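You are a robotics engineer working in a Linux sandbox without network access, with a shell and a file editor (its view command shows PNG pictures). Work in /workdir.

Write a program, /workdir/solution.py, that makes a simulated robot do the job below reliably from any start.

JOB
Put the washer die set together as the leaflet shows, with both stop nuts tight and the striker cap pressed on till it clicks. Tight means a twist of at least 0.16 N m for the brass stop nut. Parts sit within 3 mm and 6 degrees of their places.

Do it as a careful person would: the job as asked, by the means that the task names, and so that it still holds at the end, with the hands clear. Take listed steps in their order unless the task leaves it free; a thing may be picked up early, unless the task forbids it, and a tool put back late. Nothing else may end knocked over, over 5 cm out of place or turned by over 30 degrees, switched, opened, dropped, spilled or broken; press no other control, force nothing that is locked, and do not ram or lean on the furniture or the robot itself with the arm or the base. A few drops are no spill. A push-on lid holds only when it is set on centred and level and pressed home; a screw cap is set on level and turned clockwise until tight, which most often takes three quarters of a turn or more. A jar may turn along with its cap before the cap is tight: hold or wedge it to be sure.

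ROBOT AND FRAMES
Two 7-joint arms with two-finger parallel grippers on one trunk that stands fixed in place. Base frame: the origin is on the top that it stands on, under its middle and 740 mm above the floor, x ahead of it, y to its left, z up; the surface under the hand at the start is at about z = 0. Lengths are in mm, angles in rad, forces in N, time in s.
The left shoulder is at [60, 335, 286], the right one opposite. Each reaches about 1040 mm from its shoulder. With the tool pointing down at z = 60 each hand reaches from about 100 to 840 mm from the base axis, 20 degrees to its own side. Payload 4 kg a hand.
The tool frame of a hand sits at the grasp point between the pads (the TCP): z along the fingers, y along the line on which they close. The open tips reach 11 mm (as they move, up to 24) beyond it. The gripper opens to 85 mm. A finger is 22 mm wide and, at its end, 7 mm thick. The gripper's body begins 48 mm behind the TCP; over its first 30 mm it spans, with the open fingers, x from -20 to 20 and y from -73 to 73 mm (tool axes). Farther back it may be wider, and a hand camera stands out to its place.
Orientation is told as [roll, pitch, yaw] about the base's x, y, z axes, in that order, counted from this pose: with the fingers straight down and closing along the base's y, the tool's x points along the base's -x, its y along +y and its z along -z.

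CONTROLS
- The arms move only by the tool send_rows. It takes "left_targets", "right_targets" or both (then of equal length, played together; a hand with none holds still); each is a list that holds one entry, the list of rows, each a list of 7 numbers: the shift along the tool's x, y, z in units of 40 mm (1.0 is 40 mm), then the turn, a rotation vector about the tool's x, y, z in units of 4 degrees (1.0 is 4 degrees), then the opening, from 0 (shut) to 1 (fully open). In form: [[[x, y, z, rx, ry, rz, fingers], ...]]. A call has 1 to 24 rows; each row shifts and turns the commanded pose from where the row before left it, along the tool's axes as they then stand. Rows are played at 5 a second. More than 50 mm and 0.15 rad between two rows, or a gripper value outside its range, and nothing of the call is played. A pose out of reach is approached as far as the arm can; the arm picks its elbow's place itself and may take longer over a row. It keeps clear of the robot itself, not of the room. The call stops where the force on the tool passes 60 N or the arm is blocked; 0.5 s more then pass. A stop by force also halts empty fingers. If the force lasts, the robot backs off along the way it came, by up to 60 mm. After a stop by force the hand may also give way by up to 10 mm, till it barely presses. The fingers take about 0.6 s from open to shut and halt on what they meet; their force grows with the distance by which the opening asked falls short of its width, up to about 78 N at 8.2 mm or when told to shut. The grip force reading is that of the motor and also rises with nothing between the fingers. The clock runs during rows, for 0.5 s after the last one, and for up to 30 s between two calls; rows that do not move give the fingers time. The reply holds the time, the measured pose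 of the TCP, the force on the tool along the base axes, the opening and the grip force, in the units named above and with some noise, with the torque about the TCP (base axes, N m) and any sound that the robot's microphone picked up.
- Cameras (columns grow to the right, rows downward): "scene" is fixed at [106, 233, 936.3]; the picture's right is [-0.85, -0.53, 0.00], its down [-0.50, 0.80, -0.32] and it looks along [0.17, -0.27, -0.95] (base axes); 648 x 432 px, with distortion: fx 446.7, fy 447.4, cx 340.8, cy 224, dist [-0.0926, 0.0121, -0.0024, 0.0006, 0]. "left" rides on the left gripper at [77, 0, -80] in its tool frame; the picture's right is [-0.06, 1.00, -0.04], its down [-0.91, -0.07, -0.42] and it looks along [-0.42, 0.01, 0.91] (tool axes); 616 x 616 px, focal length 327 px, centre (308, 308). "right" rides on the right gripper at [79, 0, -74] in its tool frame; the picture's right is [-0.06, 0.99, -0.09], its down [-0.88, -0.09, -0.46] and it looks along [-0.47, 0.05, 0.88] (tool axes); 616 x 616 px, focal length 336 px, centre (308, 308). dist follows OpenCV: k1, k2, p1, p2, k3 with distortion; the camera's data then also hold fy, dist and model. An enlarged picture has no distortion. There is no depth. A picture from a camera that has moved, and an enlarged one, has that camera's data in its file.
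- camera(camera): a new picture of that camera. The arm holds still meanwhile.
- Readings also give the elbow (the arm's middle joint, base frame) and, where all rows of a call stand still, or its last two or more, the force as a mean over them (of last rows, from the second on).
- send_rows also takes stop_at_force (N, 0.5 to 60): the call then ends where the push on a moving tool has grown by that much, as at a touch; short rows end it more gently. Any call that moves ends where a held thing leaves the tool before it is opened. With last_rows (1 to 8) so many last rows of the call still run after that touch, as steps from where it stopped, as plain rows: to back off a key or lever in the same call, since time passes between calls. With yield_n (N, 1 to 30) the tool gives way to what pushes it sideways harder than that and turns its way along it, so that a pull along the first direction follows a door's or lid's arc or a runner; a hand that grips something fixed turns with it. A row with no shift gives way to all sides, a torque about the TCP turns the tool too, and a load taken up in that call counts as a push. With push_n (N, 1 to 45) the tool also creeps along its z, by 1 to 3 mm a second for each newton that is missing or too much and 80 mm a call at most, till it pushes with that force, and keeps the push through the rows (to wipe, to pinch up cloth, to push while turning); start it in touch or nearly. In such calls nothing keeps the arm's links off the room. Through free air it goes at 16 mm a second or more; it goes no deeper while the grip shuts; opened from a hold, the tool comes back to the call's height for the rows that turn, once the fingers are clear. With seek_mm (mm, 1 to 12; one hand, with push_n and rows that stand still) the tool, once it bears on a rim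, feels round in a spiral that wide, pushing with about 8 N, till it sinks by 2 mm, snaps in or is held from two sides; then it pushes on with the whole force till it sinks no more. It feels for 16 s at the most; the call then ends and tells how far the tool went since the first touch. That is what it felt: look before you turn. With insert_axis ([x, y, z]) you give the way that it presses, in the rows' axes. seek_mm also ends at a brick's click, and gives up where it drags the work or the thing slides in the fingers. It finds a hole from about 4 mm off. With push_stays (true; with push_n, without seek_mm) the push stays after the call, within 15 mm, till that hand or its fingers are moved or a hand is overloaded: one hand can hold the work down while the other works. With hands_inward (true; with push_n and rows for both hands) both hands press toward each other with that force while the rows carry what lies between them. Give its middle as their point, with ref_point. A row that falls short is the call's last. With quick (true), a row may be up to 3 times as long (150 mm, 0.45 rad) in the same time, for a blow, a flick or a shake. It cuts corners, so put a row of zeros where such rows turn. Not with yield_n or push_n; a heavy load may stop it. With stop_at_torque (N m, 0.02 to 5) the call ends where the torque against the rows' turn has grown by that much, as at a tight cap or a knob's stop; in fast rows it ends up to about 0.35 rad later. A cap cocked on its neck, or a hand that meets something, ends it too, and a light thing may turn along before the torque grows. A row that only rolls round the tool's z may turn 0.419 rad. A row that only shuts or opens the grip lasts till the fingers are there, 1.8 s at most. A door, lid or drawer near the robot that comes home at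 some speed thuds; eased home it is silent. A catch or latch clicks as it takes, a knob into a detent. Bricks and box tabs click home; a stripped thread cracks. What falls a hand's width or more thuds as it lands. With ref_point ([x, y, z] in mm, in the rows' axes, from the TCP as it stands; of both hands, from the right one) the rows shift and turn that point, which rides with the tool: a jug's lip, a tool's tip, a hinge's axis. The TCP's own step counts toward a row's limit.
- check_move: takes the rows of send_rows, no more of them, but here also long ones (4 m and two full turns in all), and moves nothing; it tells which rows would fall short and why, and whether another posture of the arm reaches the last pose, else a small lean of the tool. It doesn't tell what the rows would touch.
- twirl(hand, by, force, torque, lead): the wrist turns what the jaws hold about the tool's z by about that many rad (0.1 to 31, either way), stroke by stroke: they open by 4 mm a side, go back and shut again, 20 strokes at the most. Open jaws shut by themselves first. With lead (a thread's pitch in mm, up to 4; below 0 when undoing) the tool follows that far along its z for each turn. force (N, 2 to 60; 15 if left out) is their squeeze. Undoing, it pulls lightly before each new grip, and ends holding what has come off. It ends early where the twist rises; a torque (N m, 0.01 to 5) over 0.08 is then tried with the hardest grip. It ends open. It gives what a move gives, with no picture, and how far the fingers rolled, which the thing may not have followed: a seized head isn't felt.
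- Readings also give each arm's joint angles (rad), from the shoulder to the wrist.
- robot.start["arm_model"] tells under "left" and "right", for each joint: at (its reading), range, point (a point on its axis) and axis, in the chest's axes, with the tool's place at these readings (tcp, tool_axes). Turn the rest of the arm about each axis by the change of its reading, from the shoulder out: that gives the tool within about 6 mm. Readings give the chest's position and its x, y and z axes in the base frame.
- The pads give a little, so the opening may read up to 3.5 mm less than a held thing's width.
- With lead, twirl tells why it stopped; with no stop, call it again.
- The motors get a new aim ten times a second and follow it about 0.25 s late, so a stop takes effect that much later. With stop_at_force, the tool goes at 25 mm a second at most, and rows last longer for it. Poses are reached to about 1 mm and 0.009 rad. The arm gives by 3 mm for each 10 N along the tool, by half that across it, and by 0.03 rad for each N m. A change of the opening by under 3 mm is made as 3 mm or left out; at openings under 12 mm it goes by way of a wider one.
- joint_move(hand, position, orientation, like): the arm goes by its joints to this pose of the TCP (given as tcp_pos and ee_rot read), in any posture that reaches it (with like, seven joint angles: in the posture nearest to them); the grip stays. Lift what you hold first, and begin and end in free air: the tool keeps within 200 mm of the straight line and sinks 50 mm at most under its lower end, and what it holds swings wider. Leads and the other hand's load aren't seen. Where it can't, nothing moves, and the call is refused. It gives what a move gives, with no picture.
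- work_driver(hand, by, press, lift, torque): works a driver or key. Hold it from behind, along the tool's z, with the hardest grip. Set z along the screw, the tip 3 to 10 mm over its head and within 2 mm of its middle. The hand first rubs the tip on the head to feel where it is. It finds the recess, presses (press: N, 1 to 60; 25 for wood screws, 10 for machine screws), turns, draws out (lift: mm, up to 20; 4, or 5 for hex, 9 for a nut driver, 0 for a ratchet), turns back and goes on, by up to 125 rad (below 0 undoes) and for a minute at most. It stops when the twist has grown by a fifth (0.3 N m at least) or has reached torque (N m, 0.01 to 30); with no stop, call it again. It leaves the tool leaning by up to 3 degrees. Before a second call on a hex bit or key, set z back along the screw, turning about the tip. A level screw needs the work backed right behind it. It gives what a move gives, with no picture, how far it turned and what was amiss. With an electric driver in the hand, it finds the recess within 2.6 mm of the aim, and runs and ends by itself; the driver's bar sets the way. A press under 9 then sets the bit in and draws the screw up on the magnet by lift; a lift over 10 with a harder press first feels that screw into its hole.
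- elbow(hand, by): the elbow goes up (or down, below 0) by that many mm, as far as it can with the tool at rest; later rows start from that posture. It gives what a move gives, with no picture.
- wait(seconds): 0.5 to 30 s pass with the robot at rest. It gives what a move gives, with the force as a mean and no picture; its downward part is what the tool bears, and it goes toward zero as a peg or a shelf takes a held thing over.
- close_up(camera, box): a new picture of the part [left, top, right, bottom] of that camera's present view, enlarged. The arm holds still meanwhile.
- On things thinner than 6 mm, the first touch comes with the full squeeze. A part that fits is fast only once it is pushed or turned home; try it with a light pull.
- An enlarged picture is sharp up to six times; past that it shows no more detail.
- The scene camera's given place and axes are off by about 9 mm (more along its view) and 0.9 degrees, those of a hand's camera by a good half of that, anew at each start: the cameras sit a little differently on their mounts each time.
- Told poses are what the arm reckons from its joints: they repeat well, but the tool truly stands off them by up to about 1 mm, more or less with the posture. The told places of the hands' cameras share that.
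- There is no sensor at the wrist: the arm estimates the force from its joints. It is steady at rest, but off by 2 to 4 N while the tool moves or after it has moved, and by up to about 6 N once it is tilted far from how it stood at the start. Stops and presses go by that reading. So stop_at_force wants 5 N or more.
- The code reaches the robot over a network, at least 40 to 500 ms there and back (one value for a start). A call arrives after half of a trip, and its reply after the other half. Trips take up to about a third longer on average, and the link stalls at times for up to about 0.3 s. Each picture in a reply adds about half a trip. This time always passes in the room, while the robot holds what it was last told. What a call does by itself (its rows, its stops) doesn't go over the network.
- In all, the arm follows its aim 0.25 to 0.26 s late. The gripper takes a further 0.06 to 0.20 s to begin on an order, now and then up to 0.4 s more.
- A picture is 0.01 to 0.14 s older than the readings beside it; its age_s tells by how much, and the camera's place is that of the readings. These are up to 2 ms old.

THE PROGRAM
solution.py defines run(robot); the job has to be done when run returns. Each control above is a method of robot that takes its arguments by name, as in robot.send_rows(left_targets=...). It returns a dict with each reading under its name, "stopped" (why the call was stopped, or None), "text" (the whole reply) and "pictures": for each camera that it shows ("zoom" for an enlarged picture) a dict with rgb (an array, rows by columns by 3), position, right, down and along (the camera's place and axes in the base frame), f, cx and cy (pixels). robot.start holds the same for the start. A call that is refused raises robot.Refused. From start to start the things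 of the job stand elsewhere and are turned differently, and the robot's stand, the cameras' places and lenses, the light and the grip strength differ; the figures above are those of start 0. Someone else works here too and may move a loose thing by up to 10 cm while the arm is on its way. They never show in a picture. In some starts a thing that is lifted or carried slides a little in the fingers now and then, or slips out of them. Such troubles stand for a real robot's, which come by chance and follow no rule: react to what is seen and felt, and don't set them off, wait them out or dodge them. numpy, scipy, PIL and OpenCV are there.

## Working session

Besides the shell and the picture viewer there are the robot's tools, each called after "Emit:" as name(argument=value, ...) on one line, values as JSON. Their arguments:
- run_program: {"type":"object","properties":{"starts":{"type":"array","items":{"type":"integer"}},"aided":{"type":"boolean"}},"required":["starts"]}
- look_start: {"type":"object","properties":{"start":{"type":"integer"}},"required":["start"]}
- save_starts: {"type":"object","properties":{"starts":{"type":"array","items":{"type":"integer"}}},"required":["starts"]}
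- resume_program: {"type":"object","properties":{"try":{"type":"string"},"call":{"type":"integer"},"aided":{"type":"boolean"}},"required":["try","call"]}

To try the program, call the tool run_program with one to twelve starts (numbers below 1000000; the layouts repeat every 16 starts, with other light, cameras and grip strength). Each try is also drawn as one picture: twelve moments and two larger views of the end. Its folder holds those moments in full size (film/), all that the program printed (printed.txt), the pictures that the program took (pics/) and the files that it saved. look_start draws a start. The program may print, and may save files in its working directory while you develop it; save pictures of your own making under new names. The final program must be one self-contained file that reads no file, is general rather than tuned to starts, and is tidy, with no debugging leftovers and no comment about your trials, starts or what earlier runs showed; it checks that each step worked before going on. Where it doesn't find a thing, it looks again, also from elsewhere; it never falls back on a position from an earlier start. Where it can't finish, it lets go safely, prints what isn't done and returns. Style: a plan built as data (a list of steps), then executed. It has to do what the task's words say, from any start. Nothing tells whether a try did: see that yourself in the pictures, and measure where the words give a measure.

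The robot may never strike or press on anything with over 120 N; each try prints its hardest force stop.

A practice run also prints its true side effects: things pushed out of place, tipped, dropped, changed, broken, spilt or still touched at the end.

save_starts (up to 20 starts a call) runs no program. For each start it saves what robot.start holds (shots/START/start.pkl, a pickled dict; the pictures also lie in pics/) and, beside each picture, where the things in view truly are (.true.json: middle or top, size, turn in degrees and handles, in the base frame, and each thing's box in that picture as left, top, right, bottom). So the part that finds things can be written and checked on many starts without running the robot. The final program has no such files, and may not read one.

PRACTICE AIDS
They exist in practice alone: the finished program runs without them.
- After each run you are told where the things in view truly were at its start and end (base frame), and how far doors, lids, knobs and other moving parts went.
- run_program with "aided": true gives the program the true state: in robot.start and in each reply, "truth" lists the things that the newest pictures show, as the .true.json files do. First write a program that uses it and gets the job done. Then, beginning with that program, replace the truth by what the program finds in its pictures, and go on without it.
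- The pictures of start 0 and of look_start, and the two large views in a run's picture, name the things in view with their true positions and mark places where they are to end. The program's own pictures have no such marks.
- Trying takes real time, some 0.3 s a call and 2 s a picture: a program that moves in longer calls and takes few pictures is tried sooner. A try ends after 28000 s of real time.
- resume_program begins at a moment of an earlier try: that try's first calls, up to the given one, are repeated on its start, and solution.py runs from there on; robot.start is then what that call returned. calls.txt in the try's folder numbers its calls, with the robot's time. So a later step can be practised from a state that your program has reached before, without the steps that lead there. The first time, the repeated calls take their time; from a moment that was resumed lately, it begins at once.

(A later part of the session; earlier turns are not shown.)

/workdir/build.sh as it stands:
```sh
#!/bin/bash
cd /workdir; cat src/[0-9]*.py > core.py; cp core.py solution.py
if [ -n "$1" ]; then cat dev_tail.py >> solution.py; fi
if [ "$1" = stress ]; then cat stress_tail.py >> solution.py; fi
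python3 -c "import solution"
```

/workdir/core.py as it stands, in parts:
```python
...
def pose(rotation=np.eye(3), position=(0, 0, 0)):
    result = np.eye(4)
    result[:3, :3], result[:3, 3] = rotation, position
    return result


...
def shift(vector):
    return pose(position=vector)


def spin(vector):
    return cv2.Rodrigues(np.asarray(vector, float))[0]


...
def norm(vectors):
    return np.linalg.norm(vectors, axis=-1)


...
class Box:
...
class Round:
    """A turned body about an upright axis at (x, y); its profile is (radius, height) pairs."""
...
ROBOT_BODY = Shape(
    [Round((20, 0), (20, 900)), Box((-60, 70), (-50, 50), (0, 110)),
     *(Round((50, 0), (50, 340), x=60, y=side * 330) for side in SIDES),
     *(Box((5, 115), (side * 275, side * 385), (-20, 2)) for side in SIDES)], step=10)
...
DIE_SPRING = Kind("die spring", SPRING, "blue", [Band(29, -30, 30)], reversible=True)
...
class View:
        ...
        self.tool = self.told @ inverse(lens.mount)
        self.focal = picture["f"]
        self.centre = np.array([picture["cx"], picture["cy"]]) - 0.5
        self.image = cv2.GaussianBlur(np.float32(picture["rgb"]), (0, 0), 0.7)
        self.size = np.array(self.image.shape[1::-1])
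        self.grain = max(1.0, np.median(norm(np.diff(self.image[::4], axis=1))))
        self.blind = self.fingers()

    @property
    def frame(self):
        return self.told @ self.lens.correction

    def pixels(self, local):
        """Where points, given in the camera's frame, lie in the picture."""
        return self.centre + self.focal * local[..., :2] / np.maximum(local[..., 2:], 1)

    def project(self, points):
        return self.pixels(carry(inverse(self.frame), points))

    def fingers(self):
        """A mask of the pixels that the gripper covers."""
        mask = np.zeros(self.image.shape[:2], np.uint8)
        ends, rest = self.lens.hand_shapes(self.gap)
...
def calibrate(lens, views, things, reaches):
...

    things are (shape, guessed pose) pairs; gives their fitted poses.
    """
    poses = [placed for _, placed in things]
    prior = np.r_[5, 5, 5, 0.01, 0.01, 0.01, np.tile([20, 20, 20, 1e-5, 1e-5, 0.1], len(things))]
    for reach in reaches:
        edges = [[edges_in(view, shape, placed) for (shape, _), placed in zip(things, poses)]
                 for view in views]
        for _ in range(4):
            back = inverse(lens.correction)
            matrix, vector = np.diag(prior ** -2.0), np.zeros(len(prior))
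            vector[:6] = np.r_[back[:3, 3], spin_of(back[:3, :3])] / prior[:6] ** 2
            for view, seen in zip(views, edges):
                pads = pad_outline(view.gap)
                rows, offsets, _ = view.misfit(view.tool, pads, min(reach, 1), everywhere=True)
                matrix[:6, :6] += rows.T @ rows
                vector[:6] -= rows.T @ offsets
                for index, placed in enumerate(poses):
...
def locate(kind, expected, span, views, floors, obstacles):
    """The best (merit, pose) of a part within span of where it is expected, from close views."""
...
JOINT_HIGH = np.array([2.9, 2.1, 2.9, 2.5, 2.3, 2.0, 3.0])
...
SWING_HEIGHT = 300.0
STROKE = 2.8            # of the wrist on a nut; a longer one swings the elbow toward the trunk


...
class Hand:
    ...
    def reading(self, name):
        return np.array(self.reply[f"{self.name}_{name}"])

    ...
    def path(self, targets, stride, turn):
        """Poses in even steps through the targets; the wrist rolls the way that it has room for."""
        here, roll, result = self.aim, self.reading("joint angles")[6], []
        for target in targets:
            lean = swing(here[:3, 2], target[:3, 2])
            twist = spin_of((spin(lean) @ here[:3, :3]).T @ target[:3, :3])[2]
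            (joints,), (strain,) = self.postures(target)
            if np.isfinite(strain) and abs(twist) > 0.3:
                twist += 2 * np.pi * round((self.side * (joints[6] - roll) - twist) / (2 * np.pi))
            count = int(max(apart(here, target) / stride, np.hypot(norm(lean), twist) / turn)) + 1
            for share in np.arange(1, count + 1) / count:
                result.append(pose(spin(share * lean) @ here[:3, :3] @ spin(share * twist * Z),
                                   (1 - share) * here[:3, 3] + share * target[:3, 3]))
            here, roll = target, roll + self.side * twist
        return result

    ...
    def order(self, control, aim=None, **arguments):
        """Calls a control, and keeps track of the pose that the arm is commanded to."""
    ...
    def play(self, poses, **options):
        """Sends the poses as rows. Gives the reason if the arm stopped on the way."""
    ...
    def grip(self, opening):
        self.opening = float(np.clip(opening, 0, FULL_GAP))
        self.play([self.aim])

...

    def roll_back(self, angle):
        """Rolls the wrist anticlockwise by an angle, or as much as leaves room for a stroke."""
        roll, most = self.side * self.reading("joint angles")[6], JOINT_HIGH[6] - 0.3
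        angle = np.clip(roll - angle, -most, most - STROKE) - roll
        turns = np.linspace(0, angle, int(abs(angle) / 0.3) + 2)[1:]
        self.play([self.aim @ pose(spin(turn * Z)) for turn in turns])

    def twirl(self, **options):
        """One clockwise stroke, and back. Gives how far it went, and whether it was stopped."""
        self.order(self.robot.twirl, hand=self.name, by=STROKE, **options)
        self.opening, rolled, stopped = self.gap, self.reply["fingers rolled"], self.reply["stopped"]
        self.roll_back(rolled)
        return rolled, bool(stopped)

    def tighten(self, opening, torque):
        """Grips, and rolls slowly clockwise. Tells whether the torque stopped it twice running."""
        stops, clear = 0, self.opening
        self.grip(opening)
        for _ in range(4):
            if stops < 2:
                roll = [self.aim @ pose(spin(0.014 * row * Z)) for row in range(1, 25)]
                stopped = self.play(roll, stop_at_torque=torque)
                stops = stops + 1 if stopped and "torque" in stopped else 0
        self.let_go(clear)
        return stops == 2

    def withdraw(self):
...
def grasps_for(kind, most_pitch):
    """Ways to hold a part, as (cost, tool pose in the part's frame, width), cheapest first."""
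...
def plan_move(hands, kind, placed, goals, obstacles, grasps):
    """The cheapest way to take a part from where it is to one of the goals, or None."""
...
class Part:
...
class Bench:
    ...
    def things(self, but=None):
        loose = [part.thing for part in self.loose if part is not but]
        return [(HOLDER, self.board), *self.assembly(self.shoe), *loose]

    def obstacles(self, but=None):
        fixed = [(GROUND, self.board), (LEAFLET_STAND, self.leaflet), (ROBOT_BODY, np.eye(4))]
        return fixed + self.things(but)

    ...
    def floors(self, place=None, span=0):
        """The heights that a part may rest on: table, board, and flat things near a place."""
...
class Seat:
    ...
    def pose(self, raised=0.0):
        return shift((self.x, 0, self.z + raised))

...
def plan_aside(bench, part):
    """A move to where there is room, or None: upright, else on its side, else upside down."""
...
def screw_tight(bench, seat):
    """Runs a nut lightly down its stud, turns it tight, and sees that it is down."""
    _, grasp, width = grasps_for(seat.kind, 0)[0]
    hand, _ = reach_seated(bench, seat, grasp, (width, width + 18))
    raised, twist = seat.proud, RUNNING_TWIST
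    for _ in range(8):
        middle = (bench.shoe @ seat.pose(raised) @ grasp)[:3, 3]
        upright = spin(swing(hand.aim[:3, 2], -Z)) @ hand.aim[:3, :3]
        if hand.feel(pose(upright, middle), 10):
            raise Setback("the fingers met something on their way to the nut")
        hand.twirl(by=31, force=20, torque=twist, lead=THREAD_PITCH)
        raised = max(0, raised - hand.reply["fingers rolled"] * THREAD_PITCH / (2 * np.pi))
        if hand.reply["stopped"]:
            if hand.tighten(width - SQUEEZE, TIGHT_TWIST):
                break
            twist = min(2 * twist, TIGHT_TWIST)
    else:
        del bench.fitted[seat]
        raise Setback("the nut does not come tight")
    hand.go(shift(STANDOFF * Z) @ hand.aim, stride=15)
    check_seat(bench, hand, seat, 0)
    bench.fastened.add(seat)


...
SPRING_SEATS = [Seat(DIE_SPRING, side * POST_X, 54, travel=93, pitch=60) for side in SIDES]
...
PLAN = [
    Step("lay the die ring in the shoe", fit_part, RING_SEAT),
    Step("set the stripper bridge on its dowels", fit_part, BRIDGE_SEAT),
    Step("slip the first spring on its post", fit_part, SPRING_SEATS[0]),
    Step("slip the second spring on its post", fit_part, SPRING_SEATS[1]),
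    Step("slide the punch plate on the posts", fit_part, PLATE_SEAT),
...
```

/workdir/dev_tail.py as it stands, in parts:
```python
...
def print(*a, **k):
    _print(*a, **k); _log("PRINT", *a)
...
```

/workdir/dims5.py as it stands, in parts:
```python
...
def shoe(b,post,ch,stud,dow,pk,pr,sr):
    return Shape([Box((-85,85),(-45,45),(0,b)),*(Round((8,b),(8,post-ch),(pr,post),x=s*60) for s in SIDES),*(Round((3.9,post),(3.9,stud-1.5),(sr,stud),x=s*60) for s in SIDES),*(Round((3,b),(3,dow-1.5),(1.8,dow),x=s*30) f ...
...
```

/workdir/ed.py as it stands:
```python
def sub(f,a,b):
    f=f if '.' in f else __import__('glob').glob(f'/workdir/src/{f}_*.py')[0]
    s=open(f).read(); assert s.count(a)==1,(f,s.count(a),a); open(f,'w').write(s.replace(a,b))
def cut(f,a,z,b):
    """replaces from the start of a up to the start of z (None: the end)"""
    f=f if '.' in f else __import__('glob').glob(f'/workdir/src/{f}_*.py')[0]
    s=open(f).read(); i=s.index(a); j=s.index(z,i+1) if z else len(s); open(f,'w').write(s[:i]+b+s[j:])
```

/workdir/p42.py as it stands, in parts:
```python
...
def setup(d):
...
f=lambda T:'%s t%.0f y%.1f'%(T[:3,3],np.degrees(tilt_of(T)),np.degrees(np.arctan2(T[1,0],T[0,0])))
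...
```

```bash
cd /workdir && cat runs/027_start116/out.txt; head -8 runs/025_start116/printed.txt
```

```text
app 613.3 [ 0.12  0.59 -0.73  1.61  0.43  1.11  0.18] 1.998
back 615.0 [ 0.8   0.47  0.33  1.65 -0.17  1.04 -0.69] -2.877
tw 627.1 [ 0.21  0.61 -0.57  1.69  0.39  0.96  1.61] 0.602
   629.9 [ 1.22  0.71  1.03  1.73 -0.68  1.11 -0.23] -2.881
tw 639.9 [ 0.43  0.55 -0.22  1.7   0.14  0.91  1.83] 0.599
   642.8 [ 1.28  0.78  1.17  1.73 -0.78  1.17 -0.15] -2.878
app 655.5 [ 0.33  0.51 -0.38  1.62  0.2   1.05 -2.62] -1.283
back 656.5 [ 0.33  0.5  -0.38  1.62  0.2   1.05 -2.62] -1.283
tw 668.2 [ 0.17  0.63 -0.65  1.68  0.45  0.98 -0.04] 2.202
   671.0 [ 1.21  0.7   1.02  1.73 -0.67  1.09 -1.7 ] -1.417
tw 681.0 [ 0.57  0.54 -0.02  1.7   0.01  0.91  0.49] 2.058
   684.0 [ 1.31  0.85  1.29  1.73 -0.87  1.25 -1.53] -1.421
tw 693.9 [ 0.67  0.54  0.13  1.71 -0.09  0.91  0.58] 2.058
   696.9 [ 1.29  0.81  1.22  1.74 -0.83  1.2  -1.56] -1.421
tw 706.9 [ 0.65  0.53  0.1   1.71 -0.06  0.9   0.56] 2.056
   709.9 [ 1.31  0.85  1.27  1.73 -0.85  1.23 -1.54] -1.419
tw 720.0 [ 0.67  0.54  0.13  1.71 -0.08  0.9   0.57] 2.056
   723.1 [ 1.29  0.81  1.21  1.73 -0.81  1.19 -1.57] -1.426
tw 732.9 [ 0.64  0.54  0.08  1.7  -0.05  0.91  0.54] 2.062
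   735.9 [ 1.31  0.85  1.26  1.73 -0.85  1.23 -1.54] -1.421
tw 745.9 [ 0.66  0.54  0.11  1.71 -0.07  0.9   0.56] 2.054
   748.9 [ 1.29  0.81  1.2   1.73 -0.81  1.19 -1.57] -1.424
tw 758.9 [ 0.64  0.54  0.08  1.71 -0.06  0.9   0.55] 2.056
   761.8 [ 1.31  0.86  1.29  1.74 -0.88  1.24 -1.52] -1.419
tw 771.8 [ 0.67  0.54  0.13  1.71 -0.08  0.9   0.58] 2.054
   774.8 [ 1.31  0.86  1.28  1.74 -0.87  1.24 -1.53] -1.421
   595.0 [ 0.32  0.99 -1.08  1.3   0.86  1.34  0.87] [ 0.  -0.1 -0.5] 47.9 None None 
tw 604.0 [ 0.76  0.73 -0.09  1.32  0.07  1.09 -1.4 ] [ 1.  -1.1 -1.2] 44.3 2.793 2 
   607.3 [ 0.29  1.05 -1.2   1.3   0.95  1.4   0.82] [ 1.6 -1.2 -1. ] 44.3 None None 
   608.2 [ 0.3   1.04 -1.2   1.3   0.95  1.4   0.81] [-0.3 -0.5  0.2] 44.3 None None 
tw 617.2 [ 0.73  0.73 -0.15  1.32  0.11  1.09 -1.44] [ 0.2 -1.1 -0.5] 43.9 2.793 2 
   620.3 [ 0.28  1.1  -1.31  1.29  1.04  1.47  0.77] [ 0.7 -0.8 -0.4] 43.9 None None 
   621.2 [ 0.28  1.1  -1.3   1.29  1.04  1.47  0.77] [ 0.1 -0.6 -0.7] 43.9 None None 
tw 630.4 [ 0.71  0.74 -0.19  1.32  0.14  1.1  -1.47] [-0.1 -0.8 -1.8] 44.6 2.793 2 
```

```bash
cd /workdir; cat > tmp/x.py <<'E'
from ed import *
cut('4','''    def roll_back(self, angle):''','''        for _ in range(4):
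            if stops < 2''','''    def roll_back(self, angle):
        """Rolls the wrist anticlockwise by an angle, or as far as it has room."""
        angle = np.clip(self.roll + JOINT_HIGH[6] - 0.3, 0, angle)
        turns = np.linspace(0, -angle, int(angle / 0.25) + 2)[1:]
        self.play([self.aim @ pose(spin(turn * Z)) for turn in turns])

    def twirl(self, **options):
        """Turns a nut clockwise.

        That roll swings the right elbow toward the trunk, so the right arm winds up first and
        makes a single stroke.
        """
        by = 10 * np.pi
        if self.side < 0:
            by = STROKE
            self.roll_back(STROKE)
        self.order(self.robot.twirl, hand=self.name, by=by, **options)
        self.opening = self.gap

    def tighten(self, opening, torque):
        """Grips, and rolls slowly clockwise. Tells whether the torque stopped it twice running."""
        stops, clear = 0, self.opening
        if self.roll > JOINT_HIGH[6] - 1.2:
            self.roll_back(1.2)
        self.grip(opening)
''')
sub('4','by = 10 * np.pi','by = 11 * STROKE')
sub('4','''STROKE = 2.8            # of the wrist on a nut; a longer one swings the elbow toward the trunk
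''','''STROKE = 2.8
''')
sub('4','''    @property
    def holding(self):''','''    @property
    def roll(self):
        """The wrist's last joint, counted clockwise."""
        return self.side * self.reading("joint angles")[6]

    @property
    def holding(self):''')
sub('4','''self.aim, self.reading("joint angles")[6], []''','''self.aim, self.roll, []''')
sub('4','''round((self.side * (joints[6] - roll) - twist) / (2 * np.pi))''','''round((self.side * joints[6] - roll - twist) / (2 * np.pi))''')
sub('4','''roll + self.side * twist''','''roll + twist''')
sub('7','''    for _ in range(8):
        middle''','''    for _ in range(24):
        middle''')
sub('7','hand.twirl(by=31, force','hand.twirl(force')
E
python3 - < tmp/x.py && ./build.sh && grep -n "inspect die spring" runs/024_start102/log.txt | awk '$6>0.08' | cut -c1-140 | head -30; ls runs/024_start102 | grep -i "spring_0\.[123]"
```

```text
14:[38 124s] inspect die spring merit 0.51 [145.5 214.6   9.7] t89.4 y-80.9 from [144.6 214.1   8.5] cpu 3.8
34:[90 237s] inspect die spring merit 0.65 [291.7 170.7  37.4] t0.0 y85.6 from [292.2 170.9  38.1] cpu 3.3
44:[113 276s] inspect die spring merit 0.55 [145.6 214.4   9.8] t89.5 y-80.8 from [145.5 214.6   9.7] cpu 4.0
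73:[139 359s] inspect die spring merit 0.13 [77.3 58.  28.5] t5.1 y86.4 from [77.9 66.1 39. ] cpu 11.0
74:[143 374s] inspect die spring merit 0.02 [ 94.  276.4  38.1] t69.1 y-78.8 from [174.5 183.6  26.3] cpu 21.8
75:[147 403s] inspect die spring merit 0.04 [352.2  45.9  50.9] t73.6 y178.8 from [361.4   3.8  60.3] cpu 30.6
76:[151 437s] inspect die spring merit 0.07 [359.5 117.2  65. ] t14.0 y-93.0 from [361.  108.8  56.3] cpu 2.6
77:[155 444s] inspect die spring merit 0.04 [419.1 -69.4  61.9] t41.4 y114.9 from [361.3  18.8  56.3] cpu 29.2
78:[160 485s] inspect die spring merit 0.01 [ 491.7 -142.3   37.2] t16.7 y-59.2 from [ 422.6 -103.6   18.3] cpu 24.4
79:[164 515s] inspect die spring merit 0.05 [ 216.9 -213.9   38.5] t18.6 y175.7 from [ 222.5 -215.3   30.9] cpu 24.7
80:[168 546s] inspect die spring merit 0.06 [ 261.9 -136.5   43.1] t13.7 y17.5 from [ 261.6 -125.9   38.9] cpu 26.1
81:[173 580s] inspect die spring merit 0.01 [158.3 302.   36.4] t72.6 y7.8 from [ 96.3 266.8  38.4] cpu 17.9
107:[189 657s] inspect die spring merit 0.01 [ 96.2 278.6  33.8] t56.5 y-67.0 from [174.5 183.6  26.3] cpu 21.7
108:[193 685s] inspect die spring merit 0.04 [352.5  45.7  51.2] t74.9 y178.5 from [361.2   4.2  60.3] cpu 27.7
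109:[197 717s] inspect die spring merit 0.08 [359.5 117.4  64.7] t13.9 y-93.7 from [360.7 109.2  56.3] cpu 2.6
110:[201 724s] inspect die spring merit 0.05 [424.  -72.6  59.6] t46.6 y-113.7 from [361.1  19.2  56.3] cpu 26.4
111:[205 755s] inspect die spring merit 0.13 [78.6 60.8 28.7] t9.8 y83.0 from [80.9 69.  25.1] cpu 11.0
112:[210 776s] inspect die spring merit 0.02 [ 497.9 -148.2   24.2] t54.5 y-159.7 from [ 422.6 -103.6   18.3] cpu 22.8
113:[215 810s] inspect die spring merit 0.04 [682.8 201.5  19.6] t63.7 y-14.3 from [640.3 253.2  12.9] cpu 27.1
114:[220 846s] inspect die spring merit 0.04 [424.5 -86.2  47. ] t82.2 y95.9 from [ 377.1 -110.6   43.1] cpu 26.6
115:[225 884s] inspect die spring merit 0.02 [-147.2  -15.4   28.1] t18.7 y92.2 from [-90.   43.6  10.7] cpu 24.7
146:[265 1026s] inspect die spring merit 0.15 [77.9 59.  24.3] t5.4 y88.6 from [86.7 62.7 26.5] cpu 11.1
147:[269 1041s] inspect die spring merit 0.01 [115.6 286.7  32.7] t15.7 y88.4 from [174.5 183.6  26.3] cpu 21.8
148:[273 1070s] inspect die spring merit 0.04 [352.1  45.8  50.8] t74.2 y178.8 from [361.2   3.9  60.3] cpu 28.2
149:[277 1102s] inspect die spring merit 0.07 [359.3 117.5  64.4] t13.8 y-93.7 from [360.7 108.9  56.3] cpu 2.7
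150:[281 1110s] inspect die spring merit 0.03 [418.3 -70.7  61.9] t43.8 y115.0 from [361.1  18.9  56.3] cpu 28.7
151:[286 1150s] inspect die spring merit 0.02 [ 357.6 -115.5   57.9] t30.0 y142.0 from [ 422.6 -103.6   18.3] cpu 24.2
152:[290 1180s] inspect die spring merit 0.06 [ 262.  -136.5   43.5] t13.5 y14.2 from [ 260.5 -125.1   41.3] cpu 27.4
153:[294 1213s] inspect die spring merit 0.04 [425.  -86.1  46.9] t82.5 y96.1 from [ 378.5 -109.5   40.6] cpu 26.4
154:[299 1250s] inspect die spring merit 0.01 [414.4 182.   43.1] t30.8 y-30.8 from [414.1 180.2  39.6] cpu 3.0
o041_n139_spring_0.13.jpg
o072_n205_spring_0.13.jpg
o100_n265_spring_0.15.jpg
o132_n339_spring_0.14.jpg
o170_n443_spring_0.13.jpg
o197_n497_spring_0.14.jpg
o230_n579_spring_0.15.jpg
o266_n669_spring_0.14.jpg
o294_n727_spring_0.13.jpg
o326_n803_spring_0.13.jpg
o362_n893_spring_0.14.jpg
```

View /workdir/runs/024_start102/o041_n139_spring_0.13.jpg

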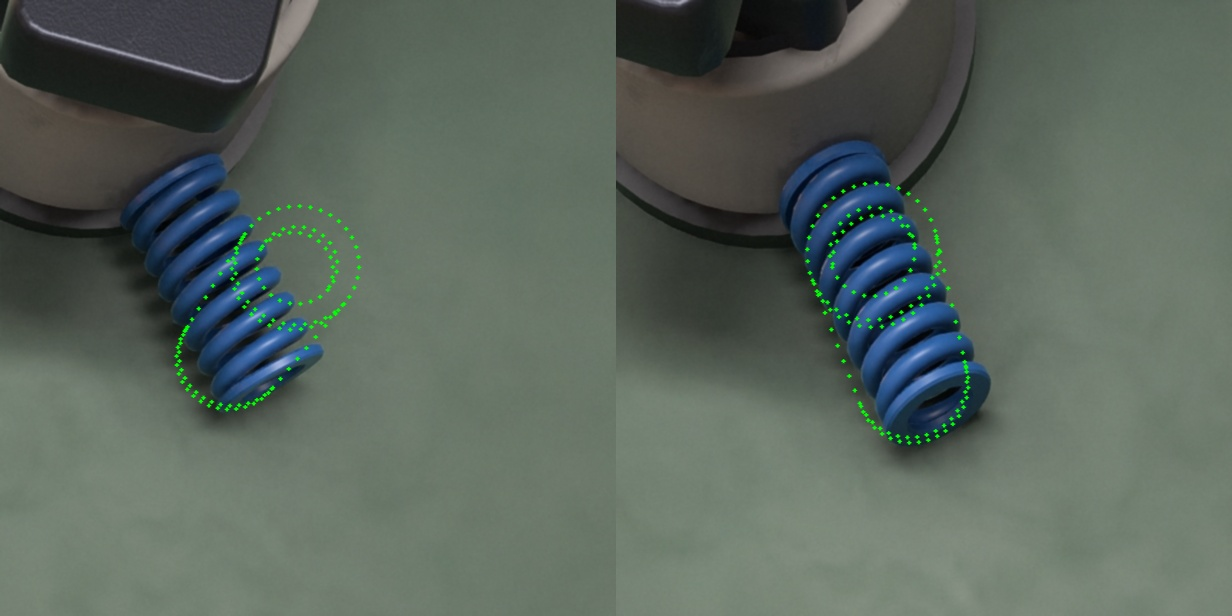

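```bash
cd /workdir && sed -n 86,364p src/1_geometry.py
```

```text
# ---------------------------------------------------------------- solid models

class Box:
    def __init__(self, x, y, z):
        self.low, self.high = np.sort([x, y, z]).T.astype(float)

    def distance(self, points):
        out = np.maximum(self.low - points, points - self.high)
        x, y, z = out[..., 0], out[..., 1], out[..., 2]
        outside = np.sqrt(np.maximum(x, 0) ** 2 + np.maximum(y, 0) ** 2 + np.maximum(z, 0) ** 2)
        return outside + np.minimum(np.maximum(np.maximum(x, y), z), 0)

    def creases(self, step):
        for axis, direction in enumerate(np.eye(3)):
            values = list(zip(self.low, self.high))
            values[axis] = spread(*values[axis], step)
            for point in itertools.product(*values):
                yield point, direction

    def flanks(self, step):
        return ()


class Round:
    """A turned body about an upright axis at (x, y); its profile is (radius, height) pairs."""

    def __init__(self, *profile, x=0.0, y=0.0):
        self.profile, self.x, self.y = profile, x, y
        self.radii, self.heights = np.array(profile, float).T

    def distance(self, points):
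        height = points[..., 2]
        side = np.sqrt((points[..., 0] - self.x) ** 2 + (points[..., 1] - self.y) ** 2)
        side -= np.interp(height, self.heights, self.radii)
        end = np.maximum(self.heights[0] - height, height - self.heights[-1])
        outside = np.sqrt(np.maximum(side, 0) ** 2 + np.maximum(end, 0) ** 2)
        return outside + np.minimum(np.maximum(side, end), 0)

    def creases(self, step):
        for radius, height in self.profile:
            for angle in spread(0, 2 * np.pi, min(step / radius, 0.4)):
                cos, sin = np.cos(angle), np.sin(angle)
                yield (self.x + radius * cos, self.y + radius * sin, height), (-sin, cos, 0)

    def flanks(self, step):
        for (radius, low), (next_radius, high) in itertools.pairwise(self.profile):
            if radius == next_radius:
                for height in spread(low, high, step):
                    yield self.x, self.y, height, radius


class Shape:
    """Solids less cuts, with sample points along their edges, and their seams if those show."""

    def __init__(self, solids, cuts=(), step=2.5, seams=False):
        self.solids, self.cuts = solids, cuts
        samples = np.array([crease for body in (*solids, *cuts) for crease in body.creases(step)])
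        points, tangents = samples[:, 0], samples[:, 1]
        sharp = self.is_sharp(points, tangents) | seams
        self.points, self.tangents = points[sharp], tangents[sharp]
        self.flanks = np.reshape([flank for body in solids for flank in body.flanks(step)], (-1, 4))
        hoops = [point for x, y, height, radius in self.flanks[::3]
                 for point, _ in Round((radius, height), x=x, y=y).creases(3 * step)]
        low, high = self.points.min(0), self.points.max(0)
        scatter = np.random.default_rng(0).uniform(low, high, (600, 3))
        self.flesh = scatter[self.distance(scatter) < -1.5][:40]
        self.probes = np.vstack([self.points, self.flesh, *hoops])
        self.middle = (low + high) / 2
        self.radius = norm(self.points - self.middle).max()
        self.ray = np.r_[0.8, 1.6, spread(2, 2 * self.radius, max(2.5, self.radius / 20))]

    def distance(self, points):
        result = np.min([body.distance(points) for body in self.solids], 0)
        for body in self.cuts:
            result = np.maximum(result, -body.distance(points))
        return result

    def is_sharp(self, points, tangents):
        """Tells true edges from seams that lie in a face, inside the shape or in the air."""
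        first = unit(np.cross(tangents, (0.31, 0.53, 0.79)))
        second = np.cross(tangents, first)
        inside = sum(self.distance(points + 0.1 * (np.cos(a) * first + np.sin(a) * second)) < 0
                     for a in np.arange(32) * np.pi / 16)
        return (inside > 1) & (inside < 31) & (np.abs(inside - 16) > 1)

    def edges(self, eye):
        """Points and tangents of the creases and outlines that can be seen from eye."""
        centres, radii = self.flanks[:, :3], self.flanks[:, 3:]
        toward = (eye - centres) * (1, 1, 0)
        cos = radii / np.maximum(norm(toward), 1e-6)[:, None]
        beside = cos[:, 0] < 1
        centres, radii, cos, toward = centres[beside], radii[beside], cos[beside], toward[beside]
        middles = centres + radii * cos * unit(toward)
        across = radii * np.sqrt(1 - cos ** 2) * np.cross(Z, unit(toward))
        points = np.vstack([self.points, middles + across, middles - across])
        tangents = np.vstack([self.tangents, np.tile(Z, (2 * len(middles), 1))])
        rays = points[:, None] + unit(eye - points)[:, None] * self.ray[:, None]
        seen = self.distance(rays).min(1) > -0.05
        return points[seen], tangents[seen]

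    def lowest(self, placed):
        return carry(placed, self.points)[:, 2].min()


def unhidden(points, eye, things):
    """Tells which points can be seen from eye, past (shape, pose) things."""
    rays = points[:, None] + (eye - points)[:, None] * np.linspace(0.1, 0.9, 70)[:, None] ** 2
    blocked = np.zeros(rays.shape[:2], bool)
    for shape, placed in things:
        local = carry(inverse(placed), rays)
        near = norm(local - shape.middle) < shape.radius
        blocked[near] |= shape.distance(local[near]) < -0.5
    return ~blocked.any(1)


class Group:
    """(shape, pose) members that are seen as one rigid thing."""

    def __init__(self, members):
        self.members = members
        self.points = np.vstack([carry(placed, shape.points) for shape, placed in members])

    def edges(self, eye):
        found = []
        for index, (shape, placed) in enumerate(self.members):
            points, tangents = shape.edges(carry(inverse(placed), eye))
            points = carry(placed, points)
            seen = unhidden(points, eye, self.members[:index] + self.members[index + 1:])
            found.append(np.c_[points, tangents @ placed[:3, :3].T][seen])
        return np.hsplit(np.vstack(found), 2)


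def nearings(shape, placed, obstacles, enough):
    """Yields probes of a shape and of (shape, pose) obstacles, and their gaps to the other side."""
    for other, there in obstacles:
        between = norm(carry(placed, shape.middle) - carry(there, other.middle))
        if between < shape.radius + other.radius + enough:
            for one, own, two, far in (shape, placed, other, there), (other, there, shape, placed):
                points = carry(inverse(far) @ own, one.probes)
                points = points[norm(points - two.middle) < two.radius + enough]
                if len(points):
                    yield carry(far, points), two.distance(points)


def clearance(shape, placed, obstacles, enough=15.0):
    """The least distance, up to enough, between a shape and (shape, pose) obstacles."""
    return min([enough, *(gaps.min() for _, gaps in nearings(shape, placed, obstacles, enough))])


def balanced(shape, placed, obstacles, give):
    """Tells whether a thing touches obstacles, to within give, on all sides of its middle."""
    touches = [points[gaps < give] for points, gaps in nearings(shape, placed, obstacles, give)]
    spokes = np.vstack([np.zeros((0, 3)), *touches])[:, :2] - placed[:2, 3]
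    bearings = spread(0, 2 * np.pi, 0.4)
    return len(spokes) > 0 and (spokes @ [np.cos(bearings), np.sin(bearings)]).max(0).min() > -1


SIDES = (-1, 1)
POST_X, DOWEL_X, SHOE_TOP = 60.0, 30.0, 23.5

# Loose parts have their origin in their middle; the shoe has it under its middle.
SHOE = Shape(
    [Box((-85, 85), (-45, 45), (0, SHOE_TOP)),
     *(Round((8, SHOE_TOP), (8, 97), (6, 99.5), x=side * POST_X) for side in SIDES),
     *(Round((3.9, 99.5), (3.9, 114.8), (2.9, 116.3), x=side * POST_X) for side in SIDES),
     *(Round((3, SHOE_TOP), (3, 52.5), (1.8, 54), x=side * DOWEL_X) for side in SIDES)],
    [Round((20.3, 13.5), (20.3, SHOE_TOP))], step=4)
RING = Shape([Round((18.5, -11), (20, -9.5), (20, 9.5), (18.5, 11))],
             [Round((11.4, -11), (11.4, 11))])
BRIDGE = Shape(
    [Box((-38, 38), (-22, 22), (-12, 12))],
    [Box((-22, 22), (-22, 22), (-12, 2)), Round((11.6, 2), (11.6, 12)),
     *(Round((3.5, -12), (3.5, 12), x=side * DOWEL_X) for side in SIDES)], step=3)
END_DISCS = (-29.8, -26.8, 26.8, 29.8)
SPRING = Shape([Round(*((14.3, z) for z in END_DISCS))], [Round(*((9.3, z) for z in END_DISCS))],
               seams=True)
SPRING.flanks = SPRING.flanks[1::3]     # a coil has little of a straight outline
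PLATE = Shape(
    [Box((-82, 82), (-24, 24), (-8, 8))],
    [Round((11.6, -8), (11.6, 8)),
     *(Round((8.6, -8), (8.6, 8), x=side * POST_X) for side in SIDES)], step=4)
NUT = Shape([Round((8.5, -9), (8.5, -3)), Round((14.4, -3), (14.4, 9))],
            [Round((5.5, -9), (4.3, -7.7), (4.3, 7.7), (5.5, 9))])
PUNCH = Shape([Round((9.5, -36), (11, -34), (11, 20)), Round((15, 20), (15, 34.8), (13.9, 36))])
CAP = Shape([Round((19.4, -11), (19.4, 6), (15, 11))], [Round((15.4, -11), (15.4, -3))])
PART_SHAPES = RING, BRIDGE, SPRING, PLATE, NUT, PUNCH, CAP

# The board has its origin in the middle of its top, the leaflet in the middle of its foot.
BOARD_THICKNESS, LEAFLET_SLOPE = 12.0, np.radians(60)
SLAB = Box((-270, 270), (-130, 130), (-BOARD_THICKNESS, 0))
HOLDER = Shape([Box((126, 174), (48, 96), (0, 24))], [Round((11.6, 2), (11.6, 24), x=150, y=72)], 4)
BOARD = Shape([SLAB, *HOLDER.solids], HOLDER.cuts, step=6)
GROUND = Shape([SLAB, Box((-900, 900), (-700, 700), (-200, -BOARD_THICKNESS))], step=60)
LEAFLET = Shape([Box((-210, 210), (0, 305), (-2, 0))], step=8)
LEAFLET_STAND = Shape([Box((-210, 210), (0, 305), (-25, 0))], step=8)
ROBOT_BODY = Shape(
    [Round((20, 0), (20, 900)), Box((-60, 70), (-50, 50), (0, 110)),
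     *(Round((50, 0), (50, 340), x=60, y=side * 330) for side in SIDES),
     *(Box((5, 115), (side * 275, side * 385), (-20, 2)) for side in SIDES)], step=10)


def tip_reach(gap):
    """How far the finger tips stand beyond the TCP at an opening."""
    return np.sqrt(57 ** 2 - (gap / 2 - 6.2) ** 2) - 32.8


def hand_shapes(gap, camera):
    """The finger ends at an opening, and the rest of the hand and wrist, in the tool's frame."""
    pad, tip, knuckle = gap / 2, tip_reach(gap), 62 + gap / 8
    x, y, z = camera

    def pair(width, inner, outer, back, front):
        return [Box((-width, width), (side * inner, side * outer), (back, front)) for side in SIDES]

    ends = pair(11, pad, pad + 7, tip - 39, tip) + pair(8, pad + 7, pad + 12, tip - 45, tip - 6)
    rest = [*pair(15, pad, pad + 30, tip - 58, tip - 39),
            *pair(20, 0.6 * pad, pad + 38, -50, tip - 52),
            Box((-20, 20), (-knuckle, knuckle), (-100, -48)),
            Box((-54, -30), (-18, 18), (-124, -80)),
            Box((x - 20, x + 18), (y - 18, y + 18), (z - 38, z + 3)),
            Box((30, x), (-15, 15), (-125, -98)),
            Box((0, 80), (-66, 66), (-175, -130)),
            Round((48, -360), (48, -220), (38, -170), (38, -96))]
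    return Shape(ends, step=4), Shape(rest, step=8)


def pad_outline(gap):
    """Points and tangents along the pads' edges that the camera sees, in the tool's frame."""
    pad, tip = gap / 2, tip_reach(gap)
    lines = [((-11, pad, tip - 30), (-11, pad, tip - 5)),
             ((-7, pad, tip), (7, pad, tip)),
             ((9.9, pad + 1.5, tip - 1.8), (9.9, pad + 6.5, tip - 1.8)),
             ((11, pad + 1.5, tip - 5), (11, pad + 1.5, tip - 36)),
             ((11, pad + 7.3, tip - 5), (11, pad + 7.3, tip - 36)),
             ((11, pad + 2, tip - 37.5), (11, pad + 6.5, tip - 37.5))]
    ends = np.array([np.multiply(line, (1, side, 1)) for side in SIDES for line in lines])
    points = np.linspace(ends[:, 0], ends[:, 1], 10).reshape(-1, 3)
    return points, np.tile(unit(ends[:, 1] - ends[:, 0]), (10, 1))


# Where the pads may bear on a part: its width there, between two heights, and the hand's yaw.
Band = namedtuple("Band", "width low high yaw", defaults=[0.0])


@dataclass(frozen=True, eq=False)
class Kind:
    """A kind of loose part."""
    name: str
    shape: Shape
    tint: str
    bands: list
    round: bool = True
    reversible: bool = False

    def righted(self, placed):
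        """The pose with its upper end up, and level if it is so within what can be measured."""
        if self.reversible and placed[2, 2] < 0:
            placed = placed @ pose(spin(np.pi * X))
        lean = swing(placed[:3, 2], Z if placed[2, 2] > 0 else -Z)
        if norm(lean) * self.shape.radius < 2.5:
            placed = pose(spin(lean) @ placed[:3, :3], placed[:3, 3])
        return placed

    def likenesses(self, placed):
        """The poses in which the part looks just as it does in this one."""
        yaws = np.arange(0, 2 * np.pi - 0.01, np.pi / 12 if self.round else np.pi)
        if self.round:
            yaws += np.arctan2(placed[2, 1], placed[2, 0] + 1e-3)
        return placed @ [pose(spin(yaw * Z) @ spin(roll * X))
                         for roll in (0, np.pi)[:1 + self.reversible] for yaw in yaws]


DIE_RING = Kind("die ring", RING, "dark", [Band(39.5, -9.5, 9.5)], reversible=True)
STRIPPER = Kind("stripper bridge", BRIDGE, "yellow",
                [Band(44, 2, 12), Band(76, -12, 12, np.pi / 2)], round=False)
DIE_SPRING = Kind("die spring", SPRING, "blue", [Band(29, -30, 30)], reversible=True)
PUNCH_PLATE = Kind("punch plate", PLATE, "steel", [Band(48, -8, 8)], round=False, reversible=True)
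STOP_NUT = Kind("stop nut", NUT, "yellow", [Band(30, -3, 9)])
BLANKING_PUNCH = Kind("blanking punch", PUNCH, "mirror", [Band(30, 20, 35), Band(22, -34, 12)])
```

```bash
cd /workdir && cat > tmp/x.py <<'E'
from ed import *
sub('1','''    [Round((20, 0), (20, 900)), Box((-60, 70), (-50, 50), (0, 110)),
''','''    [Round((20, 0), (20, 900)), Round((48, -15), (48, 110)), Box((-60, 70), (-30, 30), (60, 120)),
''')
E
python3 - < tmp/x.py && ./build.sh && cat > tmp/y.py <<'E'
from p42 import *
B,L,V,log=setup('024_start102'); B.fitted={s.seat:s.seat.pose() for s in PLAN[:3]}
views=[V(i,B.things()) for i in (136,138)]
m,T=locate(DIE_SPRING,shift((77.9,66.1,39)),58,views,B.floors(),B.obstacles()); print(m,f(T))
part=Part(DIE_SPRING,T); B.loose=[part]
m=plan_move(B.hands,DIE_SPRING,T,[B.shoe@SPRING_SEATS[1].pose()],B.obstacles(part),grasps_for(DIE_SPRING,60)) or plan_aside(B,part)
print(m.hand.name,m.cost,f(m.source@m.grasp),f(m.target@m.grasp))
ims=[]
for i in [i for i in range(174,184) if L[i][0]=='camera'][1::2]:
    v=V(i); im=np.uint8(np.clip(v.image,0,255))[:,:,::-1].copy()
    P=ROBOT_BODY.points[ROBOT_BODY.points[:,2]<200]
    for q in v.project(P): cv2.circle(im,tuple(np.int32(np.clip(q,-999,999))),1,(0,255,0),-1)
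    ims.append(im)
cv2.imwrite('tmp/a.jpg',np.hstack(ims))
E
python3 - < tmp/y.py
```

```text
0.568237585785316 [63.1 50.5  9.6] t89 y132.0
right 6.048614229197291 [86.3 71.4 23.6] t149 y41.9 [368.4  -8.1  91.3] t120 y120.2
```

View /workdir/tmp/a.jpg

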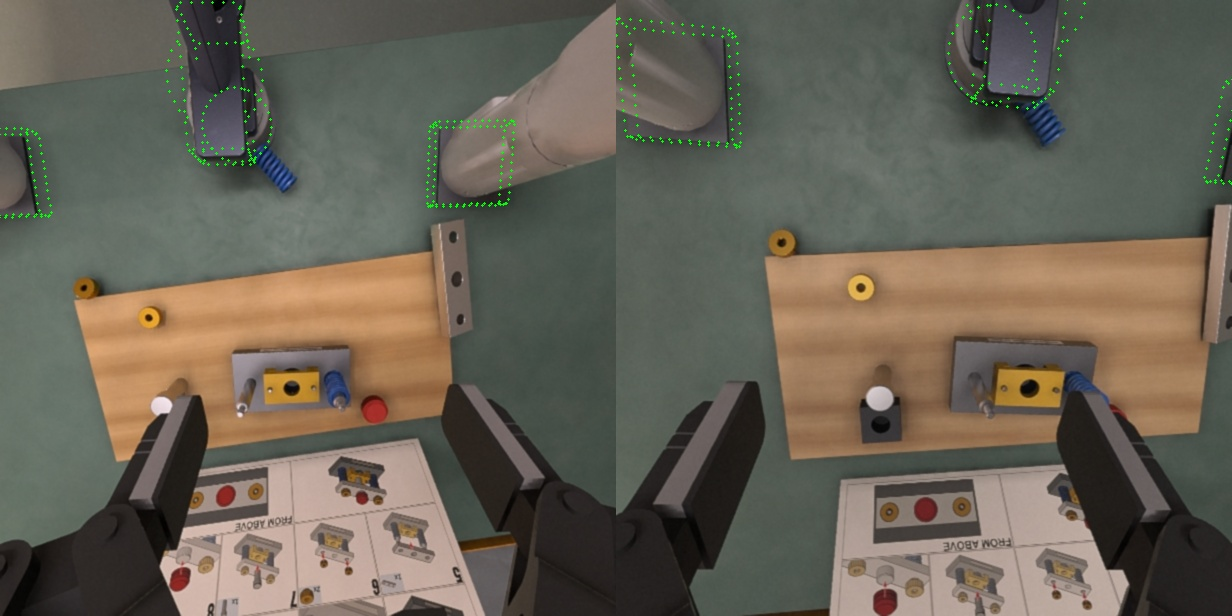

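```bash
cd /workdir; cat src/2_vision.py; cat > tmp/x.py <<'E'
import re,glob,numpy as np
np.set_printoptions(precision=1,suppress=True,linewidth=200)
nums=lambda s:np.array(re.findall(r'-?\d+\.?\d*',s),float)
D=[];C=[]
for f in sorted(glob.glob('runs/*/log.txt')):
    l=[x for x in open(f) if 'calibrate_hand' in x and 'corr' in x]
    for a,b in zip(l,l[1:]):
        if 'left' in a and 'right' in b:
            A,B=(nums(x.split('corr')[1]) for x in (a,b)); D.append(A[6:9]-B[6:9]); C+= [A[:3],B[:3]]
            if np.linalg.norm(D[-1])>2.2: print(f,D[-1],A[:3],B[:3])
print(len(D),np.std(C,0),np.abs(C).max(0),np.percentile(np.linalg.norm(D,axis=1),[50,90]))
E
python3 - < tmp/x.py
```

```text
# ---------------------------------------------------------------- measuring in pictures

def told_pose(picture):
    axes = np.column_stack([picture[key] for key in ("right", "down", "along")])
    return pose(spin(spin_of(axes)), picture["position"])


class Lens:
    """A hand's camera: its told place on the tool, and the correction that calibration finds."""

    def __init__(self, picture, tool):
        self.mount = inverse(tool) @ told_pose(picture)
        self.correction = np.eye(4)
        self.focal, self.size = picture["f"], np.array(picture["rgb"].shape[1::-1])
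        self.centre = np.array([picture["cx"], picture["cy"]])
        self.shapes = {}

    def hand_shapes(self, gap):
        key = round(gap), tuple(np.round((self.mount @ self.correction)[:3, 3]))
        if key not in self.shapes:
            self.shapes[key] = hand_shapes(*key)
        return self.shapes[key]


class View:
    """A picture. Its camera stands at the told place, corrected by the lens's calibration.

    screens are the (shape, pose) things that may hide what is looked for.
    """

    def __init__(self, picture, lens, gap, screens=()):
        self.told = told_pose(picture)
        self.lens, self.gap, self.screens = lens, gap, screens
        self.tool = self.told @ inverse(lens.mount)
        self.focal = picture["f"]
        self.centre = np.array([picture["cx"], picture["cy"]]) - 0.5
        self.image = cv2.GaussianBlur(np.float32(picture["rgb"]), (0, 0), 0.7)
        self.size = np.array(self.image.shape[1::-1])
        self.grain = max(1.0, np.median(norm(np.diff(self.image[::4], axis=1))))
        self.blind = self.fingers()

    @property
    def frame(self):
        return self.told @ self.lens.correction

    def pixels(self, local):
        """Where points, given in the camera's frame, lie in the picture."""
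        return self.centre + self.focal * local[..., :2] / np.maximum(local[..., 2:], 1)

    def project(self, points):
        return self.pixels(carry(inverse(self.frame), points))

    def fingers(self):
        """A mask of the pixels that the gripper covers."""
        mask = np.zeros(self.image.shape[:2], np.uint8)
        ends, rest = self.lens.hand_shapes(self.gap)
        for body in ends.solids + rest.solids:
            if isinstance(body, Box) and body.high[2] > -55:
                corners = np.array(list(itertools.product(*zip(body.low, body.high))))
                outline = cv2.convexHull(np.int32(self.project(carry(self.tool, corners))))
                cv2.fillConvexPoly(mask, outline, 1)
        margin = 2 * int(self.focal / 180) + 1
        return cv2.dilate(mask, np.ones((margin, margin), np.uint8))

    def unexplained(self, things):
        """A mask of the pixels that lie off the edges of (shape, pose) things."""
        mask = np.ones(self.image.shape[:2], np.uint8)
        for shape, placed in things:
            points, tangents = edges_in(self, shape, placed)
            dashes = np.stack([self.project(carry(placed, points + 4 * side * tangents))
                               for side in SIDES], 1)
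            cv2.polylines(mask, np.int32(np.round(dashes)), False, 0, int(self.focal / 120) + 1)
        return mask

    def shows(self, pixels):
        inside = np.all((pixels > 3) & (pixels < self.size - 4), axis=-1)
        column, row = np.clip(pixels, 0, self.size - 1).astype(int).T
        return inside & (self.blind[row, column] == 0)

    def colours(self, pixels):
        return cv2.remap(self.image, np.float32(pixels), None, cv2.INTER_LINEAR,
                         borderMode=cv2.BORDER_REPLICATE)

    def trace(self, placed, points, tangents, everywhere=False):
        """Edge samples of a thing at a pose: camera-frame points, pixels and pixel normals."""
        relative = inverse(self.frame) @ placed
        local = carry(relative, points)
        pixels = self.pixels(local)
        along = unit(self.pixels(local + 0.1 * tangents @ relative[:3, :3].T) - pixels)
        keep = self.shows(pixels) & (local[:, 2] > 20) | everywhere
        return local[keep], pixels[keep], along[keep, ::-1] * (-1, 1)

    def nearest_edges(self, pixels, normals, reach):
        """Offsets along the normals to the picture's edges within about reach, and their worth."""
        steps = np.arange(-int(2.5 * reach) - 3, int(2.5 * reach) + 4)
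        line = pixels[:, None] + normals[:, None] * steps[:, None]
        aside = normals[:, None, ::-1] * (-1.5, 1.5)
        left, middle, right = (self.colours(line + side * aside) for side in (-1, 0, 1))
        mean = (left + middle + right) / 3
        across = norm(mean[:, 2:] - mean[:, :-2]) / 2
        lengthwise = norm(left - right)[:, 2:-2] / 3
        before, slope, after = across[:, :-2], across[:, 1:-1], across[:, 2:]
        peak = (slope >= before) & (slope > after)
        bend = np.minimum(before - 2 * slope + after, -1e-6)
        offsets = steps[2:-2] + peak * (before - after) / (2 * bend)
        worth = peak * slope ** 2 / (slope ** 2 + (2 * self.grain) ** 2 + (2 * lengthwise) ** 2)
        worth = worth ** 2 * np.exp(-0.5 * (offsets / reach) ** 2)
        share = worth ** 2 * np.sqrt(slope) + 1e-12
        return (share * offsets).sum(1) / share.sum(1), worth.max(1)

    def misfit(self, placed, edges, reach, everywhere=False):
        """Weighted equations that tie a small camera-frame motion of a thing to its edges.

        Also gives how much of the edges is matched, and how much is in view. A match counts in
        full only where edges of all bearings take part in it.
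        """
        local, pixels, normals = self.trace(placed, *edges, everywhere)
        if len(local) < 3:
            return np.zeros((0, 6)), np.zeros(0), np.zeros(2)
        scale = self.focal / np.median(local[:, 2])
        reach = max(reach * scale, 0.7)
        offsets, worth = self.nearest_edges(pixels, normals, reach)
        inward = -(normals * local[:, :2]).sum(1) / local[:, 2]
        slide = np.c_[normals, inward] * self.focal / local[:, 2:]
        weight = np.sqrt(worth) / (reach + 0.5)
        length = 1 / np.maximum(1 - cdist(pixels, pixels) / (2.5 * scale), 0).sum(1)
        matched = (normals.T * length * worth) @ normals + 0.1 * np.eye(2)
        shown = (normals.T * length) @ normals + 0.3 * np.eye(2)
        share = min(length @ worth / length.sum(), 2.6 / np.trace(np.linalg.solve(matched, shown)))
        return (np.c_[slide, np.cross(local, slide)] * weight[:, None], offsets * weight,
                np.array([share, 1]) * length.sum())


def adjoint(frame):
    """Takes a small motion (shift, turn) in a frame's own axes to its parent's axes."""
    rotation = frame[:3, :3]
    return np.block([[rotation, np.cross(frame[:3, 3], rotation.T).T],
                     [np.zeros((3, 3)), rotation]])


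def nudge(motion):
    return pose(spin(motion[3:]), motion[:3])


def edges_in(view, shape, placed):
    eye = view.frame[:3, 3]
    points, tangents = shape.edges(carry(inverse(placed), eye))
    seen = unhidden(carry(placed, points), eye, view.screens) if view.screens else slice(None)
    return points[seen], tangents[seen]


def fit(shape, guess, views, reaches=(3, 2, 1.2, 0.7, 0.4, 0.25), slack=(20, 0.5)):
    """Moves a shape from a guessed pose onto its edges. Gives the pose and the share that fits.

    slack is how far the guess may be off in shift and in turn, or in each of their six parts.
    """
    placed, prior = guess, np.diag(np.repeat(slack, 6 // len(slack)) ** -2.0)
    for reach in reaches:
        edges = [edges_in(view, shape, placed) for view in views]
        for _ in range(3):
            back = inverse(placed) @ guess
            matrix, vector = prior.copy(), prior @ np.r_[back[:3, 3], spin_of(back[:3, :3])]
            lengths = np.zeros(2)
            for view, seen in zip(views, edges):
                rows, offsets, length = view.misfit(placed, seen, reach)
                rows = rows @ adjoint(inverse(view.frame) @ placed)
                matrix += rows.T @ rows
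                vector += rows.T @ offsets
                lengths += length
            placed = placed @ nudge(np.linalg.solve(matrix, vector))
    return placed, lengths[0] / max(lengths[1], 25)


def calibrate(lens, views, things, reaches):
    """Corrects a lens so that its views agree on the finger pads and on level things.

    things are (shape, guessed pose) pairs; gives their fitted poses.
    """
    poses = [placed for _, placed in things]
    prior = np.r_[5, 5, 5, 0.01, 0.01, 0.01, np.tile([20, 20, 20, 1e-5, 1e-5, 0.1], len(things))]
    for reach in reaches:
        edges = [[edges_in(view, shape, placed) for (shape, _), placed in zip(things, poses)]
                 for view in views]
        for _ in range(4):
            back = inverse(lens.correction)
            matrix, vector = np.diag(prior ** -2.0), np.zeros(len(prior))
            vector[:6] = np.r_[back[:3, 3], spin_of(back[:3, :3])] / prior[:6] ** 2
            for view, seen in zip(views, edges):
                pads = pad_outline(view.gap)
                rows, offsets, _ = view.misfit(view.tool, pads, min(reach, 1), everywhere=True)
                matrix[:6, :6] += rows.T @ rows
                vector[:6] -= rows.T @ offsets
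                for index, placed in enumerate(poses):
                    rows, offsets, _ = view.misfit(placed, seen[index], reach)
                    rows = np.c_[-rows, rows @ adjoint(inverse(view.frame) @ placed)]
                    columns = np.r_[0:6, 6 * index + 6:6 * index + 12]
                    matrix[np.ix_(columns, columns)] += rows.T @ rows
                    vector[columns] += rows.T @ offsets
            motions = np.linalg.solve(matrix, vector).reshape(-1, 6)
            lens.correction = lens.correction @ nudge(motions[0])
            poses = [placed @ nudge(motion) for placed, motion in zip(poses, motions[1:])]
    for view in views:
        view.blind = view.fingers()
    return poses


def find_pads(lens, views):
    """Corrects a lens roughly, by the shift that lays the pads' outline on edges in all views."""
    moves = np.array(list(itertools.product(np.arange(-12, 13, 1.0), repeat=3)))
    score = 0
    for view in views:
        local, _, normals = view.trace(view.tool, *pad_outline(view.gap), everywhere=True)
        pixels = view.pixels(local - moves[:, None])
        one, other = (view.colours(pixels + 2 * side * normals).sum(-1) for side in SIDES)
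        score += np.minimum(np.abs(one - other) / (one + other + 30), 0.4).mean(1)
    lens.correction = lens.correction @ shift(moves[np.argmax(score)])
    for view in views:
        view.blind = view.fingers()
runs/024_start115/log.txt [ 0.2 -0.4  9.3] [-4.3  2.  12.8] [ 1.6 -1.   3.9]
57 [3.2 3.  6.3] [ 8.3  8.6 20.8] [0.7 1.6]
```

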